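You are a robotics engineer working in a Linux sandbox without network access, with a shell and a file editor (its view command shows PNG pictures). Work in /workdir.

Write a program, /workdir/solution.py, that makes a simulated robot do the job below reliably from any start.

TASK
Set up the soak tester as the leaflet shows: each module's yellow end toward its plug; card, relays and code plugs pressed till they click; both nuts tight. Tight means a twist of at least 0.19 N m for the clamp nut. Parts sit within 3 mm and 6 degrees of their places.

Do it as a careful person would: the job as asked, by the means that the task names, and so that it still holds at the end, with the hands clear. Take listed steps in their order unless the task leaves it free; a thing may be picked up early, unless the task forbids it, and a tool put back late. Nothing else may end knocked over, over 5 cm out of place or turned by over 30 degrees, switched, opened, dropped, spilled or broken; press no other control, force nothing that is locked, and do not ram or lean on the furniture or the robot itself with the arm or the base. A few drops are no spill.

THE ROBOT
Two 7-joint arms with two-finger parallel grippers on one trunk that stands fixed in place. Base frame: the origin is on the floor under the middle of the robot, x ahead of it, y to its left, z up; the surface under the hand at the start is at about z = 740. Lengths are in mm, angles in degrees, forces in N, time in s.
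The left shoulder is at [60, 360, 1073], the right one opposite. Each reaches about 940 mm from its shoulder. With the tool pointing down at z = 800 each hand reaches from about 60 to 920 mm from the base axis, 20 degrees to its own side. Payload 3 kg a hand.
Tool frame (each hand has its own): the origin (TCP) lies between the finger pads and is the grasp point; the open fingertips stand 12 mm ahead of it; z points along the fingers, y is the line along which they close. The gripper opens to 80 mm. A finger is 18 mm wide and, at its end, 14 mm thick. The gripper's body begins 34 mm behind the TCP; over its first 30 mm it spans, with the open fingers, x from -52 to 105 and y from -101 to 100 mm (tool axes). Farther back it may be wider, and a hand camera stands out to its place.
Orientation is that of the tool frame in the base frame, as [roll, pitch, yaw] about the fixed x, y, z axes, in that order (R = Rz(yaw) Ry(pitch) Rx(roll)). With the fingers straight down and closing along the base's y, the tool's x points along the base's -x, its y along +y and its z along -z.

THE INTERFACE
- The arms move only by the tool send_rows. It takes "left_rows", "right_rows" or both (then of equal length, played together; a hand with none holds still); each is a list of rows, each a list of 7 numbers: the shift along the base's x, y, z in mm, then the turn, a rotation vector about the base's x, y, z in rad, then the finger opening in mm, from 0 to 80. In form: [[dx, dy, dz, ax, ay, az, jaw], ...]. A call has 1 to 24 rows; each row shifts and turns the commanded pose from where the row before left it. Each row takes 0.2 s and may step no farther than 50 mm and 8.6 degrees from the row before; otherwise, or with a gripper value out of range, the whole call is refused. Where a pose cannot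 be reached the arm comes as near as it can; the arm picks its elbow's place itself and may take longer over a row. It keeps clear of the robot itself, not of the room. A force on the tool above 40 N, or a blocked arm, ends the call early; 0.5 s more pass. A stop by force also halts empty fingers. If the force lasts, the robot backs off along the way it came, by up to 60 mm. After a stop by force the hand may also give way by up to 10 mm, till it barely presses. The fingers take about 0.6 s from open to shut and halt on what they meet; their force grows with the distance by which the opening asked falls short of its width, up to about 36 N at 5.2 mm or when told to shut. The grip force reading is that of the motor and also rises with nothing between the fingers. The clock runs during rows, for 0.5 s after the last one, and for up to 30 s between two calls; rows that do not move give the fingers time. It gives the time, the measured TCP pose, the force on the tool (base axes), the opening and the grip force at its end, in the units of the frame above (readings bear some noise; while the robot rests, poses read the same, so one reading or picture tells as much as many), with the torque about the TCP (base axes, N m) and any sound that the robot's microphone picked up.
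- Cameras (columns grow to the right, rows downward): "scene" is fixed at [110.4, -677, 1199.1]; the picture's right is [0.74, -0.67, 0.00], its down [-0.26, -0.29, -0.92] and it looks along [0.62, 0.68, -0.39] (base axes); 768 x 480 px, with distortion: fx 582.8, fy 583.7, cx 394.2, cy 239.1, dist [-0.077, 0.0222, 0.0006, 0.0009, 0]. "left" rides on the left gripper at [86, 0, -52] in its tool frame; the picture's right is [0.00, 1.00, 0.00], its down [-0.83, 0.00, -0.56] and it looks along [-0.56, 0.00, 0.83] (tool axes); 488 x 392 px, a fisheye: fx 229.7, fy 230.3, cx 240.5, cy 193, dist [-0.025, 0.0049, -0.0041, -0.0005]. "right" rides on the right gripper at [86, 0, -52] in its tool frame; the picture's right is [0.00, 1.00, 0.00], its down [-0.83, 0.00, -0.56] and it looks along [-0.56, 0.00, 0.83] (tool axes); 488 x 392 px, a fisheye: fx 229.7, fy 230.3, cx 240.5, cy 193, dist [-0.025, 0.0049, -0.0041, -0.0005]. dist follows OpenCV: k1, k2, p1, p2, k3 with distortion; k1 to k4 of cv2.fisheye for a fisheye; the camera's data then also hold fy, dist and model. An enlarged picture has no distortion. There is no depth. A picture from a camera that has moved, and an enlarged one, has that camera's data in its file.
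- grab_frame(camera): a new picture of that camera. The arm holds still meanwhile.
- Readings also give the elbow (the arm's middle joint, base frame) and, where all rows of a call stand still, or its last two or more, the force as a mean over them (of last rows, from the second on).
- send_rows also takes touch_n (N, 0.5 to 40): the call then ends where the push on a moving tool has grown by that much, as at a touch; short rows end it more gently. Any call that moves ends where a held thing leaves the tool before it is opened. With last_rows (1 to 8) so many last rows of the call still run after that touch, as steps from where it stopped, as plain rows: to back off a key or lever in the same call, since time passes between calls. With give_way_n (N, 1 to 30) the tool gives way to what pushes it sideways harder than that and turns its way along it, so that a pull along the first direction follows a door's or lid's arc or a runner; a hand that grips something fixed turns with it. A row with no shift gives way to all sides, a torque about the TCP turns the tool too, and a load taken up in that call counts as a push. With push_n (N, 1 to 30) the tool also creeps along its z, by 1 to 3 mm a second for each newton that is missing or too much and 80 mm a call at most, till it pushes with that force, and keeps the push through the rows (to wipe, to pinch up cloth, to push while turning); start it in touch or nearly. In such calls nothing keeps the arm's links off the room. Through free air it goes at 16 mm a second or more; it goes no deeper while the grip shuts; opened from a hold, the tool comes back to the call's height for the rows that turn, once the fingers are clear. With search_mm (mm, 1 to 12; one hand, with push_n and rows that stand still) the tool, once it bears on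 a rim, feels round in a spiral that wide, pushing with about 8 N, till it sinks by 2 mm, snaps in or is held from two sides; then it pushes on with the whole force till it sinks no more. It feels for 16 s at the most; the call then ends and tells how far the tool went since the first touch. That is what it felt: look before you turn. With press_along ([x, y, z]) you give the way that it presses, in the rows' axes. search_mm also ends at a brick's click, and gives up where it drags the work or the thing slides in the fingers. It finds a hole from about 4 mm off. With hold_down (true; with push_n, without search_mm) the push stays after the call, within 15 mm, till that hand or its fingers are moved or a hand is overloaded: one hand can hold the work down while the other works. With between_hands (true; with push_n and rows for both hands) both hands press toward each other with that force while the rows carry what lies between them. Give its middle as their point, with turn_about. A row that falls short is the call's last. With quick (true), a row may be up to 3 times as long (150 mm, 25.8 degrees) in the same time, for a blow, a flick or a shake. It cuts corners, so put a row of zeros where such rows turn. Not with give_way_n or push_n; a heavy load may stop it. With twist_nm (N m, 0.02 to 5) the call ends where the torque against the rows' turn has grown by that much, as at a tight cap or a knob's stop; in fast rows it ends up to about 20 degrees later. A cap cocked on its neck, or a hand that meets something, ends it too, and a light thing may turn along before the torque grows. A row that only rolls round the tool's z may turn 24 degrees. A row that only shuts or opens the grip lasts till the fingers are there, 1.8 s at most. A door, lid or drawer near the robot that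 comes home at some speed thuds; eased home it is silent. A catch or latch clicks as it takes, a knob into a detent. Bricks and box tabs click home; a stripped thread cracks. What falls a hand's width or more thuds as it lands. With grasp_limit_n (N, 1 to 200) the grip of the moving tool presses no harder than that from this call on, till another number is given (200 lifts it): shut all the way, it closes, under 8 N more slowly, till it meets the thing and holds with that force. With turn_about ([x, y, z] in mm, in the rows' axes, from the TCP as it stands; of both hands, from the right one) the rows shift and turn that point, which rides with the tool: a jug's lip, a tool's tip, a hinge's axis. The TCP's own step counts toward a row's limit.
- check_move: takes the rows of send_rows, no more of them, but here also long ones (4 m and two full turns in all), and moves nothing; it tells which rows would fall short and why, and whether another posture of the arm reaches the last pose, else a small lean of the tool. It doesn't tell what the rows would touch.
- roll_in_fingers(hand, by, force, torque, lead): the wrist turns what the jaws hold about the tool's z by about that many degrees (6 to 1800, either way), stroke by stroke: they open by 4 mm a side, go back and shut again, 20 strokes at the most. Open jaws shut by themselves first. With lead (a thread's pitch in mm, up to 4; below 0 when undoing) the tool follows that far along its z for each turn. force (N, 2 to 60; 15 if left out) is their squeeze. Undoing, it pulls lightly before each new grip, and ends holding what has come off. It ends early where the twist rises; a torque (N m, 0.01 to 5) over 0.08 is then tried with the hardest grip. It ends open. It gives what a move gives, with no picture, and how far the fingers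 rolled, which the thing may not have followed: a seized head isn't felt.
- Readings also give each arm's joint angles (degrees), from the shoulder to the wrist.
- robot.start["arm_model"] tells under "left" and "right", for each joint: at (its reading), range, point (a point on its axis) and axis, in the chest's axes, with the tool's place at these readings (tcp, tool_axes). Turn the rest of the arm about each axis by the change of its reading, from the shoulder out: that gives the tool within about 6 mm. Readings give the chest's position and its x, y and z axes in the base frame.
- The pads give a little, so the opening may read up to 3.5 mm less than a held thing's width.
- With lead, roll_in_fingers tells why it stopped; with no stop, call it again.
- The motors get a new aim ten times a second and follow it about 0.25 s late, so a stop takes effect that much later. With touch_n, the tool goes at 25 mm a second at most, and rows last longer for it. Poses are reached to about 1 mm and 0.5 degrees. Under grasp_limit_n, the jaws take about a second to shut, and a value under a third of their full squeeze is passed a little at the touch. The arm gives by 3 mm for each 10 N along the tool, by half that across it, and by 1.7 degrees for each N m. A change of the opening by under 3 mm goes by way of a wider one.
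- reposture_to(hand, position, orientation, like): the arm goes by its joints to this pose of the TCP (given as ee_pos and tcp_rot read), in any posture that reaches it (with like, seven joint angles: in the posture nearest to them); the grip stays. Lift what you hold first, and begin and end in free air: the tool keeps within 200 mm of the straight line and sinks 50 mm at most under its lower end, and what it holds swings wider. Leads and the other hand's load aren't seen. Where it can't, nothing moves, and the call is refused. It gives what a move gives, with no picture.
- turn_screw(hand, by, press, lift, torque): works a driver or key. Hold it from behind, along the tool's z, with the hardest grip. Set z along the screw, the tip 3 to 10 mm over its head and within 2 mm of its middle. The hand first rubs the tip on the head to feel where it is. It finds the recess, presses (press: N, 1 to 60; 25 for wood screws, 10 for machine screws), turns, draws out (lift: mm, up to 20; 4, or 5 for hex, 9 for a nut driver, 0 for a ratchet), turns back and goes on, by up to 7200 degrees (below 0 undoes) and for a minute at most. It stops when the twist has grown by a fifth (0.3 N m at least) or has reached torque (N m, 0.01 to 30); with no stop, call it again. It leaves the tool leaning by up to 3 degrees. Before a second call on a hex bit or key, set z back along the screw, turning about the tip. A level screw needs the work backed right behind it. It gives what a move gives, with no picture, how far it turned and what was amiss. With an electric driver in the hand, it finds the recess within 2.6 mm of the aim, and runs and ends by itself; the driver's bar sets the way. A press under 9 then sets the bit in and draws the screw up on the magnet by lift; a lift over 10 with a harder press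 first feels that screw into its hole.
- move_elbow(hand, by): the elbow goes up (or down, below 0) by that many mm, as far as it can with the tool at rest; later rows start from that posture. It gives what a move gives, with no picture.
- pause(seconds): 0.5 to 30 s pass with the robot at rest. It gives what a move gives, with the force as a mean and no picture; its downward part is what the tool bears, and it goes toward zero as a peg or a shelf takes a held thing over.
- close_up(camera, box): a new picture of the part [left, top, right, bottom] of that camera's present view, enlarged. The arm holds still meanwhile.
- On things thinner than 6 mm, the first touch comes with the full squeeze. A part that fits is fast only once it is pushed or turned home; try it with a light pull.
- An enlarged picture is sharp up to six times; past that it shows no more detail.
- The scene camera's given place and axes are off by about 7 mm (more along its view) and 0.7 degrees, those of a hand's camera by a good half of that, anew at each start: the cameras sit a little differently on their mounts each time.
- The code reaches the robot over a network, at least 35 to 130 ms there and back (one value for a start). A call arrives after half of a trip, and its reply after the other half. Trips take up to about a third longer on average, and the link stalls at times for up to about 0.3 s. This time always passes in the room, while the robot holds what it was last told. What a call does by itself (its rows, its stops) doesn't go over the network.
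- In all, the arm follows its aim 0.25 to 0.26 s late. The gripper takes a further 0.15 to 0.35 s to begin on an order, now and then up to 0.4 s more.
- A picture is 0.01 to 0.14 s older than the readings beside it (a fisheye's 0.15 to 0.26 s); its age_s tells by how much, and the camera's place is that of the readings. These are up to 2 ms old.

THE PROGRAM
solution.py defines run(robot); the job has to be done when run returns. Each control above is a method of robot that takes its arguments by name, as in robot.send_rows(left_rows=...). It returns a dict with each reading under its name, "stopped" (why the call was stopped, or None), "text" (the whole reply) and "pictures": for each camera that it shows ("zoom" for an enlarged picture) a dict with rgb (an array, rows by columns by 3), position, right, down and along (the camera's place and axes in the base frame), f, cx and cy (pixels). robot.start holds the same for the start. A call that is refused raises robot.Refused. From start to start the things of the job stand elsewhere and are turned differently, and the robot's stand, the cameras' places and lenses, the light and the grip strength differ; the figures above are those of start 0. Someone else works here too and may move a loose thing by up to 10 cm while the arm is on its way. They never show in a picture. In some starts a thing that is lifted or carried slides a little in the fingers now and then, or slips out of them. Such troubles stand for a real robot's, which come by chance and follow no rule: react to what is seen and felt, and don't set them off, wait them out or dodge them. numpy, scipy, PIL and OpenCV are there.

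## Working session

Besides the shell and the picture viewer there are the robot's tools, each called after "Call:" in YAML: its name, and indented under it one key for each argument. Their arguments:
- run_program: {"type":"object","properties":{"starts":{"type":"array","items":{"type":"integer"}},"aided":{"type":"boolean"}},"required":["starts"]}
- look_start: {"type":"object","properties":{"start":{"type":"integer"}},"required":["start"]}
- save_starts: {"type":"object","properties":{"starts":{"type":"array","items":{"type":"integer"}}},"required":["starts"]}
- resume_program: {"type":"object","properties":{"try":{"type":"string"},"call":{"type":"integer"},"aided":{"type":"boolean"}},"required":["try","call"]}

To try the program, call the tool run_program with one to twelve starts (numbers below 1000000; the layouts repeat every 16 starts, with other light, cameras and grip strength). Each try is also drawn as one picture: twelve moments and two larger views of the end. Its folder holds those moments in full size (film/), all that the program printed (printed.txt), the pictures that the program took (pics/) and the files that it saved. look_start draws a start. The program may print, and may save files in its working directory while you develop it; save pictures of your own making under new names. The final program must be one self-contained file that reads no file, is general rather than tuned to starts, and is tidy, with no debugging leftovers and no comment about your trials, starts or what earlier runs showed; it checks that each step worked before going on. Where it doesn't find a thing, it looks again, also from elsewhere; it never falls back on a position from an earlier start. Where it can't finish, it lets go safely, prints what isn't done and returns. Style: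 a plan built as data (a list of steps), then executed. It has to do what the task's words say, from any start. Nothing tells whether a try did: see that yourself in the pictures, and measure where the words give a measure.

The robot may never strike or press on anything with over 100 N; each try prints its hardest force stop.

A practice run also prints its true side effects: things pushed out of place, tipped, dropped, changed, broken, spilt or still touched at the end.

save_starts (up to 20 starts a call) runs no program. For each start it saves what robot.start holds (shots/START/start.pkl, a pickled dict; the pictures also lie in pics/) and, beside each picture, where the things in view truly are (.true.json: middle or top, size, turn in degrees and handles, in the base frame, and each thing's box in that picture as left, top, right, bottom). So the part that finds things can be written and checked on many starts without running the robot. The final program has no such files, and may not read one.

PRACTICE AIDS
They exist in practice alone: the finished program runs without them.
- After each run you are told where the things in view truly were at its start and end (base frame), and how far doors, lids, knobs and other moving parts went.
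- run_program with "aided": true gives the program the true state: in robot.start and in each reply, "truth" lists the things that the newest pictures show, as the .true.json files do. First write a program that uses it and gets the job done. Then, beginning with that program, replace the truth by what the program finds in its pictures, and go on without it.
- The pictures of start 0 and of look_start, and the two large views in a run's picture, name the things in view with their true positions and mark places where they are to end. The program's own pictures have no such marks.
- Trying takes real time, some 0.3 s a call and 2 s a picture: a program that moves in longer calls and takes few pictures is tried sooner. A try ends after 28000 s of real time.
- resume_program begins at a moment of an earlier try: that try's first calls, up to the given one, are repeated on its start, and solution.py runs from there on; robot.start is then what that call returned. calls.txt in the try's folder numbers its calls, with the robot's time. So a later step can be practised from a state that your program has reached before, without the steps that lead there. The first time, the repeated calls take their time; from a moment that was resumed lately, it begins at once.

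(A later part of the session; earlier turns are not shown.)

Call:
run_program:
  starts: [2,3,4,5,6,7,9,10,12,15]

```text
start 2: the program ran to its end; ended at 63 s after 49 calls; force stops 0; side effects: none; picture: runs/010_start2/film.png
truly, at the start (base frame, mm): test socket middle [697.0, 113.0, 745.0], turned -55.0 degrees; test socket middle [709.0, 214.0, 745.0], turned -101.0 degrees; test socket middle [808.0, 155.0, 745.0], turned -81.0 degrees; test socket middle [774.0, 226.0, 745.0], turned -84.0 degrees; reference module middle [614.0, 199.0, 744.0], turned -80.0 degrees; reference module middle [709.0, 285.0, 744.0], turned -70.0 degrees; reference module middle [833.0, 229.0, 744.0], turned -61.0 degrees; reference module middle [837.0, 350.0, 744.0], turned -131.0 degrees; clamp bar middle [906.0, 214.0, 757.0], turned -82.0 degrees; logger card middle [859.0, -392.0, 769.0], turned -61.0 degrees; relay middle [688.0, -146.0, 750.0], turned -90.0 degrees; relay middle [698.0, -206.0, 750.0], turned -83.0 degrees; relay middle [679.0, -377.0, 750.0], turned -80.0 degrees; relay middle [765.0, -454.0, 750.0], turned -70.0 degrees; code plug middle [630.0, -299.0, 748.0], turned -83.0 degrees; code plug middle [750.0, -204.0, 748.0], turned -86.0 degrees
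truly, at the end (base frame, mm): test socket middle [697.0, 113.0, 745.0], turned -55.0 degrees; test socket middle [709.0, 214.0, 745.0], turned -101.0 degrees; test socket middle [808.0, 155.0, 745.0], turned -81.0 degrees; test socket middle [774.0, 226.0, 745.0], turned -84.0 degrees; reference module middle [614.0, 199.0, 744.0], turned -80.0 degrees; reference module middle [709.0, 285.0, 744.0], turned -70.0 degrees; reference module middle [833.0, 229.0, 744.0], turned -61.0 degrees; reference module middle [837.0, 350.0, 744.0], turned -131.0 degrees; clamp bar middle [906.0, 214.0, 757.0], turned -82.0 degrees; logger card middle [859.0, -392.0, 769.0], turned -61.0 degrees; relay middle [688.0, -146.0, 750.0], turned -90.0 degrees; relay middle [698.0, -206.0, 750.0], turned -83.0 degrees; relay middle [679.0, -377.0, 750.0], turned -80.0 degrees; relay middle [765.0, -454.0, 750.0], turned -70.0 degrees; code plug middle [630.0, -299.0, 748.0], turned -83.0 degrees; code plug middle [750.0, -204.0, 748.0], turned -86.0 degrees
left [782.  -50.  753.6] [779.78 -50.68 752.91] [ 0.05  0.12 -0.04] corr [-2.89  1.13  1.32] [0.74 0.02 0.07] n [134, 134, 150, 118, 143, 131, 132] 0.135 [-0.44 -0.25 -0.41]
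right [781.  -54.  753.6] [779.83 -49.86 753.47] [-0.05  0.   -0.48] corr [5.8  0.81 6.4 ] [ 0.29 -0.27  0.27] n [125, 128, 140, 119, 134, 122, 128] 0.138 [-0.54  0.48  0.37]

start 3: the program ran to its end; ended at 65 s after 49 calls; force stops 0; side effects: none; picture: runs/010_start3/film.png
truly, at the start (base frame, mm): test socket middle [596.0, 94.0, 745.0], turned -82.0 degrees; test socket middle [658.0, 230.0, 745.0], turned -75.0 degrees; test socket middle [687.0, 74.0, 745.0], turned -87.0 degrees; test socket middle [810.0, 133.0, 745.0], turned -112.0 degrees; reference module middle [766.0, 215.0, 744.0], turned -132.0 degrees; reference module middle [680.0, 356.0, 744.0], turned -99.0 degrees; reference module middle [837.0, 237.0, 744.0], turned -64.0 degrees; reference module middle [837.0, 320.0, 744.0], turned -108.0 degrees; clamp bar middle [887.0, 270.0, 757.0], turned -93.0 degrees; logger card middle [835.0, -347.0, 769.0], turned -79.0 degrees; relay middle [672.0, -217.0, 750.0], turned -112.0 degrees; relay middle [771.0, -225.0, 750.0], turned -59.0 degrees; relay middle [771.0, -348.0, 750.0], turned -121.0 degrees; relay middle [685.0, -454.0, 750.0], turned -71.0 degrees; code plug middle [628.0, -230.0, 748.0], turned -59.0 degrees; code plug middle [689.0, -146.0, 748.0], turned -58.0 degrees
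truly, at the end (base frame, mm): test socket middle [596.0, 94.0, 745.0], turned -82.0 degrees; test socket middle [658.0, 230.0, 745.0], turned -75.0 degrees; test socket middle [687.0, 74.0, 745.0], turned -87.0 degrees; test socket middle [810.0, 133.0, 745.0], turned -112.0 degrees; reference module middle [766.0, 215.0, 744.0], turned -132.0 degrees; reference module middle [680.0, 356.0, 744.0], turned -99.0 degrees; reference module middle [837.0, 237.0, 744.0], turned -64.0 degrees; reference module middle [837.0, 320.0, 744.0], turned -108.0 degrees; clamp bar middle [887.0, 270.0, 757.0], turned -93.0 degrees; logger card middle [835.0, -347.0, 769.0], turned -79.0 degrees; relay middle [672.0, -217.0, 750.0], turned -112.0 degrees; relay middle [771.0, -225.0, 750.0], turned -59.0 degrees; relay middle [771.0, -348.0, 750.0], turned -121.0 degrees; relay middle [685.0, -454.0, 750.0], turned -71.0 degrees; code plug middle [628.0, -230.0, 748.0], turned -59.0 degrees; code plug middle [689.0, -146.0, 748.0], turned -58.0 degrees
left [781.  -49.  753.6] [780.39 -50.01 753.08] [-0.02 -0.1  -0.14] corr [ 0.86 -5.14 -0.91] [-0.34 -0.33 -0.56] n [134, 131, 150, 118, 142, 127, 131] 0.155 [ 0.22  0.33 -0.51]
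right [775.01 -50.1  753.6 ] [780.49 -50.87 754.32] [-0.08 -0.04  0.08] corr [-2.46  3.1  -0.28] [ 0.   -0.06  0.15] n [126, 131, 142, 129, 143, 120, 130] 0.096 [ 0.52 -0.5   0.33]

start 4: the program ran to its end; ended at 66 s after 49 calls; force stops 0; side effects: none; picture: runs/010_start4/film.png
truly, at the start (base frame, mm): test socket middle [641.0, 74.0, 745.0], turned -114.0 degrees; test socket middle [712.0, 169.0, 745.0], turned -62.0 degrees; test socket middle [790.0, 162.0, 745.0], turned -122.0 degrees; test socket middle [785.0, 226.0, 745.0], turned -99.0 degrees; reference module middle [664.0, 245.0, 744.0], turned -99.0 degrees; reference module middle [719.0, 319.0, 744.0], turned -76.0 degrees; reference module middle [714.0, 250.0, 744.0], turned -107.0 degrees; reference module middle [787.0, 328.0, 744.0], turned -119.0 degrees; clamp bar middle [868.0, 230.0, 757.0], turned -94.0 degrees; logger card middle [918.0, -387.0, 769.0], turned -54.0 degrees; relay middle [688.0, -146.0, 750.0], turned -96.0 degrees; relay middle [662.0, -246.0, 750.0], turned -120.0 degrees; relay middle [743.0, -250.0, 750.0], turned -104.0 degrees; relay middle [676.0, -408.0, 750.0], turned -92.0 degrees; code plug middle [711.0, -343.0, 748.0], turned -97.0 degrees; code plug middle [644.0, -176.0, 748.0], turned -109.0 degrees
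truly, at the end (base frame, mm): test socket middle [641.0, 74.0, 745.0], turned -114.0 degrees; test socket middle [712.0, 169.0, 745.0], turned -62.0 degrees; test socket middle [790.0, 162.0, 745.0], turned -122.0 degrees; test socket middle [785.0, 226.0, 745.0], turned -99.0 degrees; reference module middle [664.0, 245.0, 744.0], turned -99.0 degrees; reference module middle [719.0, 319.0, 744.0], turned -76.0 degrees; reference module middle [714.0, 250.0, 744.0], turned -107.0 degrees; reference module middle [787.0, 328.0, 744.0], turned -119.0 degrees; clamp bar middle [868.0, 230.0, 757.0], turned -94.0 degrees; logger card middle [918.0, -387.0, 769.0], turned -54.0 degrees; relay middle [688.0, -146.0, 750.0], turned -96.0 degrees; relay middle [662.0, -246.0, 750.0], turned -120.0 degrees; relay middle [743.0, -250.0, 750.0], turned -104.0 degrees; relay middle [676.0, -408.0, 750.0], turned -92.0 degrees; code plug middle [711.0, -343.0, 748.0], turned -97.0 degrees; code plug middle [644.0, -176.0, 748.0], turned -109.0 degrees
left [777.  -57.  753.6] [780.16 -50.49 753.42] [ 0.17 -0.07  0.04] corr [ 1.29  3.67 -1.5 ] [0.35 0.76 0.24] n [136, 128, 153, 125, 144, 132, 132] 0.151 [-0.07 -0.31 -0.46]
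right [783.39 -48.68 753.6 ] [779.55 -50.26 753.87] [ 0.12  0.01 -0.54] corr [-0.83 -0.49 -0.49] [ 0.35 -0.19 -0.39] n [127, 128, 135, 117, 140, 131, 131] 0.119 [-0.83 -0.09  0.24]

start 5: the program ran to its end; ended at 67 s after 49 calls; force stops 0; side effects: none; picture: runs/010_start5/film.png
truly, at the start (base frame, mm): test socket middle [640.0, 154.0, 745.0], turned -80.0 degrees; test socket middle [706.0, 230.0, 745.0], turned -84.0 degrees; test socket middle [723.0, 122.0, 745.0], turned -83.0 degrees; test socket middle [810.0, 178.0, 745.0], turned -46.0 degrees; reference module middle [831.0, 273.0, 744.0], turned -89.0 degrees; reference module middle [766.0, 242.0, 744.0], turned -103.0 degrees; reference module middle [751.0, 290.0, 744.0], turned -104.0 degrees; reference module middle [758.0, 335.0, 744.0], turned -73.0 degrees; clamp bar middle [887.0, 232.0, 757.0], turned -92.0 degrees; logger card middle [894.0, -357.0, 769.0], turned -98.0 degrees; relay middle [775.0, -211.0, 750.0], turned -92.0 degrees; relay middle [820.0, -294.0, 750.0], turned -82.0 degrees; relay middle [661.0, -311.0, 750.0], turned -70.0 degrees; relay middle [656.0, -353.0, 750.0], turned -68.0 degrees; code plug middle [593.0, -269.0, 748.0], turned -133.0 degrees; code plug middle [615.0, -134.0, 748.0], turned -85.0 degrees
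truly, at the end (base frame, mm): test socket middle [640.0, 154.0, 745.0], turned -80.0 degrees; test socket middle [706.0, 230.0, 745.0], turned -84.0 degrees; test socket middle [723.0, 122.0, 745.0], turned -83.0 degrees; test socket middle [810.0, 178.0, 745.0], turned -46.0 degrees; reference module middle [831.0, 273.0, 744.0], turned -89.0 degrees; reference module middle [766.0, 242.0, 744.0], turned -103.0 degrees; reference module middle [751.0, 290.0, 744.0], turned -104.0 degrees; reference module middle [758.0, 335.0, 744.0], turned -73.0 degrees; clamp bar middle [887.0, 232.0, 757.0], turned -92.0 degrees; logger card middle [894.0, -357.0, 769.0], turned -98.0 degrees; relay middle [775.0, -211.0, 750.0], turned -92.0 degrees; relay middle [820.0, -294.0, 750.0], turned -82.0 degrees; relay middle [661.0, -311.0, 750.0], turned -70.0 degrees; relay middle [656.0, -353.0, 750.0], turned -68.0 degrees; code plug middle [593.0, -269.0, 748.0], turned -133.0 degrees; code plug middle [615.0, -134.0, 748.0], turned -85.0 degrees
left [780.  -55.  753.6] [780.04 -50.19 752.74] [0.24 0.05 0.  ] corr [-3.14 -0.64  7.89] [-0.08  0.52  0.5 ] n [135, 134, 151, 118, 143, 131, 131] 0.124 [-0.23 -0.27 -0.35]
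right [783.  -54.  753.6] [779.6  -49.75 753.68] [ 0.02 -0.02 -0.25] corr [ 0.73 -4.66 -7.7 ] [-0.11  0.13  0.38] n [128, 126, 141, 117, 135, 131, 132] 0.101 [-0.79  0.11  0.22]

start 6: the program ran to its end; ended at 67 s after 49 calls; force stops 0; side effects: none; picture: runs/010_start6/film.png
truly, at the start (base frame, mm): test socket middle [612.0, 106.0, 745.0], turned -71.0 degrees; test socket middle [679.0, 198.0, 745.0], turned -116.0 degrees; test socket middle [777.0, 115.0, 745.0], turned -117.0 degrees; test socket middle [753.0, 226.0, 745.0], turned -92.0 degrees; reference module middle [620.0, 195.0, 744.0], turned -122.0 degrees; reference module middle [729.0, 355.0, 744.0], turned -48.0 degrees; reference module middle [786.0, 300.0, 744.0], turned -90.0 degrees; reference module middle [801.0, 384.0, 744.0], turned -89.0 degrees; clamp bar middle [857.0, 255.0, 757.0], turned -86.0 degrees; logger card middle [890.0, -380.0, 769.0], turned -117.0 degrees; relay middle [776.0, -205.0, 750.0], turned -88.0 degrees; relay middle [739.0, -280.0, 750.0], turned -90.0 degrees; relay middle [808.0, -363.0, 750.0], turned -62.0 degrees; relay middle [831.0, -458.0, 750.0], turned -106.0 degrees; code plug middle [708.0, -365.0, 748.0], turned -71.0 degrees; code plug middle [629.0, -144.0, 748.0], turned -84.0 degrees
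truly, at the end (base frame, mm): test socket middle [612.0, 106.0, 745.0], turned -71.0 degrees; test socket middle [679.0, 198.0, 745.0], turned -116.0 degrees; test socket middle [777.0, 115.0, 745.0], turned -117.0 degrees; test socket middle [753.0, 226.0, 745.0], turned -92.0 degrees; reference module middle [620.0, 195.0, 744.0], turned -122.0 degrees; reference module middle [729.0, 355.0, 744.0], turned -48.0 degrees; reference module middle [786.0, 300.0, 744.0], turned -90.0 degrees; reference module middle [801.0, 384.0, 744.0], turned -89.0 degrees; clamp bar middle [857.0, 255.0, 757.0], turned -86.0 degrees; logger card middle [890.0, -380.0, 769.0], turned -117.0 degrees; relay middle [776.0, -205.0, 750.0], turned -88.0 degrees; relay middle [739.0, -280.0, 750.0], turned -90.0 degrees; relay middle [808.0, -363.0, 750.0], turned -62.0 degrees; relay middle [831.0, -458.0, 750.0], turned -106.0 degrees; code plug middle [708.0, -365.0, 748.0], turned -71.0 degrees; code plug middle [629.0, -144.0, 748.0], turned -84.0 degrees
left [771.  -60.  753.6] [780.52 -50.5  753.33] [-0.02 -0.06 -0.04] corr [4.42 4.66 7.3 ] [-0.08  0.32 -0.5 ] n [135, 134, 155, 122, 146, 126, 130] 0.123 [ 0.18 -0.23 -0.3 ]
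right [777.  -57.  753.6] [780.   -50.85 753.7 ] [ 0.05 -0.1  -0.28] corr [ 2.39  3.15 -3.86] [0.13 0.17 0.09] n [126, 130, 145, 118, 139, 125, 130] 0.096 [-0.35 -0.56  0.38]

start 7: the program ran to its end; ended at 66 s after 49 calls; force stops 0; side effects: none; picture: runs/010_start7/film.png
truly, at the start (base frame, mm): test socket middle [633.0, 71.0, 745.0], turned -58.0 degrees; test socket middle [670.0, 237.0, 745.0], turned -65.0 degrees; test socket middle [796.0, 141.0, 745.0], turned -127.0 degrees; test socket middle [700.0, 171.0, 745.0], turned -60.0 degrees; reference module middle [800.0, 195.0, 744.0], turned -94.0 degrees; reference module middle [651.0, 366.0, 744.0], turned -97.0 degrees; reference module middle [692.0, 290.0, 744.0], turned -82.0 degrees; reference module middle [777.0, 242.0, 744.0], turned -63.0 degrees; clamp bar middle [884.0, 196.0, 757.0], turned -87.0 degrees; logger card middle [849.0, -415.0, 769.0], turned -59.0 degrees; relay middle [885.0, -184.0, 750.0], turned -95.0 degrees; relay middle [789.0, -258.0, 750.0], turned -80.0 degrees; relay middle [839.0, -292.0, 750.0], turned -118.0 degrees; relay middle [742.0, -409.0, 750.0], turned -92.0 degrees; code plug middle [620.0, -364.0, 748.0], turned -133.0 degrees; code plug middle [611.0, -212.0, 748.0], turned -94.0 degrees
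truly, at the end (base frame, mm): test socket middle [633.0, 71.0, 745.0], turned -58.0 degrees; test socket middle [670.0, 237.0, 745.0], turned -65.0 degrees; test socket middle [796.0, 141.0, 745.0], turned -127.0 degrees; test socket middle [700.0, 171.0, 745.0], turned -60.0 degrees; reference module middle [800.0, 195.0, 744.0], turned -94.0 degrees; reference module middle [651.0, 366.0, 744.0], turned -97.0 degrees; reference module middle [692.0, 290.0, 744.0], turned -82.0 degrees; reference module middle [777.0, 242.0, 744.0], turned -63.0 degrees; clamp bar middle [884.0, 196.0, 757.0], turned -87.0 degrees; logger card middle [849.0, -415.0, 769.0], turned -59.0 degrees; relay middle [885.0, -184.0, 750.0], turned -95.0 degrees; relay middle [789.0, -258.0, 750.0], turned -80.0 degrees; relay middle [839.0, -292.0, 750.0], turned -118.0 degrees; relay middle [742.0, -409.0, 750.0], turned -92.0 degrees; code plug middle [620.0, -364.0, 748.0], turned -133.0 degrees; code plug middle [611.0, -212.0, 748.0], turned -94.0 degrees
left [776.  -48.  753.6] [779.69 -50.03 751.83] [0.06 0.01 0.06] corr [-0.2   1.93  0.12] [0.18 0.01 0.03] n [133, 132, 153, 128, 144, 127, 130] 0.115 [-0.65  0.27 -0.67]
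right [780.  -49.  753.6] [780.58 -49.61 753.67] [ 0.01  0.09 -0.17] corr [-3.01  1.7   2.72] [0.39 0.39 0.18] n [125, 132, 139, 117, 139, 123, 130] 0.111 [0.29 0.76 0.24]

start 9: the program ran to its end; ended at 67 s after 49 calls; force stops 0; side effects: none; picture: runs/010_start9/film.png
truly, at the start (base frame, mm): test socket middle [594.0, 59.0, 745.0], turned -90.0 degrees; test socket middle [613.0, 216.0, 745.0], turned -79.0 degrees; test socket middle [788.0, 134.0, 745.0], turned -63.0 degrees; test socket middle [759.0, 200.0, 745.0], turned -64.0 degrees; reference module middle [654.0, 282.0, 744.0], turned -96.0 degrees; reference module middle [691.0, 356.0, 744.0], turned -58.0 degrees; reference module middle [818.0, 276.0, 744.0], turned -91.0 degrees; reference module middle [769.0, 359.0, 744.0], turned -101.0 degrees; clamp bar middle [898.0, 253.0, 757.0], turned -105.0 degrees; logger card middle [858.0, -383.0, 769.0], turned -92.0 degrees; relay middle [889.0, -230.0, 750.0], turned -85.0 degrees; relay middle [792.0, -297.0, 750.0], turned -55.0 degrees; relay middle [656.0, -371.0, 750.0], turned -114.0 degrees; relay middle [898.0, -291.0, 750.0], turned -73.0 degrees; code plug middle [646.0, -276.0, 748.0], turned -116.0 degrees; code plug middle [601.0, -210.0, 748.0], turned -67.0 degrees
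truly, at the end (base frame, mm): test socket middle [594.0, 59.0, 745.0], turned -90.0 degrees; test socket middle [613.0, 216.0, 745.0], turned -79.0 degrees; test socket middle [788.0, 134.0, 745.0], turned -63.0 degrees; test socket middle [759.0, 200.0, 745.0], turned -64.0 degrees; reference module middle [654.0, 282.0, 744.0], turned -96.0 degrees; reference module middle [691.0, 356.0, 744.0], turned -58.0 degrees; reference module middle [818.0, 276.0, 744.0], turned -91.0 degrees; reference module middle [769.0, 359.0, 744.0], turned -101.0 degrees; clamp bar middle [898.0, 253.0, 757.0], turned -105.0 degrees; logger card middle [858.0, -383.0, 769.0], turned -92.0 degrees; relay middle [889.0, -230.0, 750.0], turned -85.0 degrees; relay middle [792.0, -297.0, 750.0], turned -55.0 degrees; relay middle [656.0, -371.0, 750.0], turned -114.0 degrees; relay middle [898.0, -291.0, 750.0], turned -73.0 degrees; code plug middle [646.0, -276.0, 748.0], turned -116.0 degrees; code plug middle [601.0, -210.0, 748.0], turned -67.0 degrees
left [775.  -49.  753.6] [779.66 -50.67 751.9 ] [-0.1  -0.02 -0.08] corr [-1.18  2.89 10.78] [ 0.01 -0.74  0.17] n [132, 133, 153, 120, 146, 118, 127] 0.152 [-0.45 -0.32 -0.65]
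right [779.  -51.  753.6] [779.34 -49.79 753.4 ] [ 0.04  0.09 -0.14] corr [ 1.26 -0.85  0.58] [-0.07 -0.11  0.18] n [126, 131, 141, 117, 139, 127, 129] 0.078 [-0.69  0.47  0.08]

start 10: the program ran to its end; ended at 65 s after 49 calls; force stops 0; side effects: none; picture: runs/010_start10/film.png
truly, at the start (base frame, mm): test socket middle [626.0, 106.0, 745.0], turned -67.0 degrees; test socket middle [709.0, 209.0, 745.0], turned -106.0 degrees; test socket middle [672.0, 30.0, 745.0], turned -106.0 degrees; test socket middle [783.0, 131.0, 745.0], turned -114.0 degrees; reference module middle [767.0, 242.0, 744.0], turned -85.0 degrees; reference module middle [635.0, 205.0, 744.0], turned -71.0 degrees; reference module middle [770.0, 290.0, 744.0], turned -113.0 degrees; reference module middle [817.0, 230.0, 744.0], turned -80.0 degrees; clamp bar middle [937.0, 234.0, 757.0], turned -120.0 degrees; logger card middle [875.0, -412.0, 769.0], turned -79.0 degrees; relay middle [704.0, -150.0, 750.0], turned -110.0 degrees; relay middle [809.0, -236.0, 750.0], turned -105.0 degrees; relay middle [753.0, -353.0, 750.0], turned -100.0 degrees; relay middle [782.0, -449.0, 750.0], turned -86.0 degrees; code plug middle [601.0, -264.0, 748.0], turned -106.0 degrees; code plug middle [615.0, -142.0, 748.0], turned -51.0 degrees
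truly, at the end (base frame, mm): test socket middle [626.0, 106.0, 745.0], turned -67.0 degrees; test socket middle [709.0, 209.0, 745.0], turned -106.0 degrees; test socket middle [672.0, 30.0, 745.0], turned -106.0 degrees; test socket middle [783.0, 131.0, 745.0], turned -114.0 degrees; reference module middle [767.0, 242.0, 744.0], turned -85.0 degrees; reference module middle [635.0, 205.0, 744.0], turned -71.0 degrees; reference module middle [770.0, 290.0, 744.0], turned -113.0 degrees; reference module middle [817.0, 230.0, 744.0], turned -80.0 degrees; clamp bar middle [937.0, 234.0, 757.0], turned -120.0 degrees; logger card middle [875.0, -412.0, 769.0], turned -79.0 degrees; relay middle [704.0, -150.0, 750.0], turned -110.0 degrees; relay middle [809.0, -236.0, 750.0], turned -105.0 degrees; relay middle [753.0, -353.0, 750.0], turned -100.0 degrees; relay middle [782.0, -449.0, 750.0], turned -86.0 degrees; code plug middle [601.0, -264.0, 748.0], turned -106.0 degrees; code plug middle [615.0, -142.0, 748.0], turned -51.0 degrees
left [779.  -54.  753.6] [779.68 -50.45 752.77] [-0.02  0.   -0.17] corr [-0.26 -0.7   8.49] [-0.03 -0.16  0.03] n [135, 135, 150, 114, 143, 127, 131] 0.088 [-0.32  0.04 -0.18]
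right [782.  -52.  753.6] [779.86 -49.88 752.92] [-0.06 -0.05 -0.06] corr [ 1.92 -2.09 -5.67] [ 0.2  -0.37  0.06] n [128, 132, 141, 118, 136, 132, 134] 0.087 [-0.16  0.52  0.31]

start 12: the program ran to its end; ended at 66 s after 49 calls; force stops 0; side effects: none; picture: runs/010_start12/film.png
truly, at the start (base frame, mm): test socket middle [642.0, 60.0, 745.0], turned -75.0 degrees; test socket middle [622.0, 219.0, 745.0], turned -84.0 degrees; test socket middle [735.0, 120.0, 745.0], turned -126.0 degrees; test socket middle [797.0, 194.0, 745.0], turned -48.0 degrees; reference module middle [625.0, 305.0, 744.0], turned -62.0 degrees; reference module middle [718.0, 218.0, 744.0], turned -57.0 degrees; reference module middle [715.0, 265.0, 744.0], turned -70.0 degrees; reference module middle [832.0, 342.0, 744.0], turned -90.0 degrees; clamp bar middle [895.0, 166.0, 757.0], turned -82.0 degrees; logger card middle [855.0, -356.0, 769.0], turned -81.0 degrees; relay middle [697.0, -126.0, 750.0], turned -104.0 degrees; relay middle [804.0, -210.0, 750.0], turned -98.0 degrees; relay middle [754.0, -266.0, 750.0], turned -77.0 degrees; relay middle [665.0, -379.0, 750.0], turned -95.0 degrees; code plug middle [760.0, -383.0, 748.0], turned -121.0 degrees; code plug middle [652.0, -216.0, 748.0], turned -76.0 degrees
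truly, at the end (base frame, mm): test socket middle [642.0, 60.0, 745.0], turned -75.0 degrees; test socket middle [622.0, 219.0, 745.0], turned -84.0 degrees; test socket middle [735.0, 120.0, 745.0], turned -126.0 degrees; test socket middle [797.0, 194.0, 745.0], turned -48.0 degrees; reference module middle [625.0, 305.0, 744.0], turned -62.0 degrees; reference module middle [718.0, 218.0, 744.0], turned -57.0 degrees; reference module middle [715.0, 265.0, 744.0], turned -70.0 degrees; reference module middle [832.0, 342.0, 744.0], turned -90.0 degrees; clamp bar middle [895.0, 166.0, 757.0], turned -82.0 degrees; logger card middle [855.0, -356.0, 769.0], turned -81.0 degrees; relay middle [697.0, -126.0, 750.0], turned -104.0 degrees; relay middle [804.0, -210.0, 750.0], turned -98.0 degrees; relay middle [754.0, -266.0, 750.0], turned -77.0 degrees; relay middle [665.0, -379.0, 750.0], turned -95.0 degrees; code plug middle [760.0, -383.0, 748.0], turned -121.0 degrees; code plug middle [652.0, -216.0, 748.0], turned -76.0 degrees
left [783.  -56.  753.6] [779.82 -50.05 753.7 ] [-0.04 -0.04 -0.18] corr [-0.16 -4.48  4.74] [-0.27  0.13  0.07] n [136, 136, 148, 119, 143, 128, 132] 0.203 [-0.33  0.29 -0.27]
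right [780.  -49.  753.6] [780.4  -49.95 754.36] [0.09 0.   0.04] corr [-6.02  1.2  -9.91] [0.18 0.15 0.27] n [128, 132, 141, 130, 144, 128, 124] 0.117 [0.4  0.24 0.35]

start 15: the program ran to its end; ended at 64 s after 49 calls; force stops 0; side effects: none; picture: runs/010_start15/film.png
truly, at the start (base frame, mm): test socket middle [671.0, 134.0, 745.0], turned -76.0 degrees; test socket middle [594.0, 113.0, 745.0], turned -102.0 degrees; test socket middle [782.0, 127.0, 745.0], turned -100.0 degrees; test socket middle [757.0, 209.0, 745.0], turned -85.0 degrees; reference module middle [617.0, 295.0, 744.0], turned -100.0 degrees; reference module middle [588.0, 228.0, 744.0], turned -127.0 degrees; reference module middle [690.0, 233.0, 744.0], turned -55.0 degrees; reference module middle [729.0, 359.0, 744.0], turned -60.0 degrees; clamp bar middle [886.0, 216.0, 757.0], turned -111.0 degrees; logger card middle [930.0, -355.0, 769.0], turned -125.0 degrees; relay middle [644.0, -141.0, 750.0], turned -54.0 degrees; relay middle [655.0, -268.0, 750.0], turned -104.0 degrees; relay middle [813.0, -289.0, 750.0], turned -97.0 degrees; relay middle [813.0, -411.0, 750.0], turned -69.0 degrees; code plug middle [696.0, -345.0, 748.0], turned -126.0 degrees; code plug middle [828.0, -201.0, 748.0], turned -75.0 degrees
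truly, at the end (base frame, mm): test socket middle [671.0, 134.0, 745.0], turned -76.0 degrees; test socket middle [594.0, 113.0, 745.0], turned -102.0 degrees; test socket middle [782.0, 127.0, 745.0], turned -100.0 degrees; test socket middle [757.0, 209.0, 745.0], turned -85.0 degrees; reference module middle [617.0, 295.0, 744.0], turned -100.0 degrees; reference module middle [588.0, 228.0, 744.0], turned -127.0 degrees; reference module middle [690.0, 233.0, 744.0], turned -55.0 degrees; reference module middle [729.0, 359.0, 744.0], turned -60.0 degrees; clamp bar middle [886.0, 216.0, 757.0], turned -111.0 degrees; logger card middle [930.0, -355.0, 769.0], turned -125.0 degrees; relay middle [644.0, -141.0, 750.0], turned -54.0 degrees; relay middle [655.0, -268.0, 750.0], turned -104.0 degrees; relay middle [813.0, -289.0, 750.0], turned -97.0 degrees; relay middle [813.0, -411.0, 750.0], turned -69.0 degrees; code plug middle [696.0, -345.0, 748.0], turned -126.0 degrees; code plug middle [828.0, -201.0, 748.0], turned -75.0 degrees
left [782.  -53.  753.6] [780.31 -49.75 752.3 ] [ 0.1  -0.09  0.02] corr [-2.39 -2.57  3.17] [-0.15  0.39  0.63] n [137, 134, 151, 128, 143, 130, 132] 0.115 [ 0.15  0.25 -0.57]
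right [779.  -56.  753.6] [780.31 -50.49 752.88] [ 0.12 -0.11  0.01] corr [ 0.17  1.28 -3.48] [ 0.17  0.5  -0.3 ] n [125, 130, 144, 120, 137, 126, 130] 0.164 [ 0.09 -0.67  0.21]
```

```bash
cd /workdir; python3 - <<'E'
import glob
from PIL import Image
ims=[]
for d in sorted(glob.glob('runs/009_*')+glob.glob('runs/010_*')):
    z=sorted(glob.glob(d+'/pics/*zoom.png'))
    ims.append(Image.open(z[15]).rotate(180).resize((300,300)))
W=Image.new('RGB',(1800,600))
for i,m in enumerate(ims): W.paste(m,(i%6*300,i//6*300))
W.save('pics/a.png')
E
```

```text
(no output)
```

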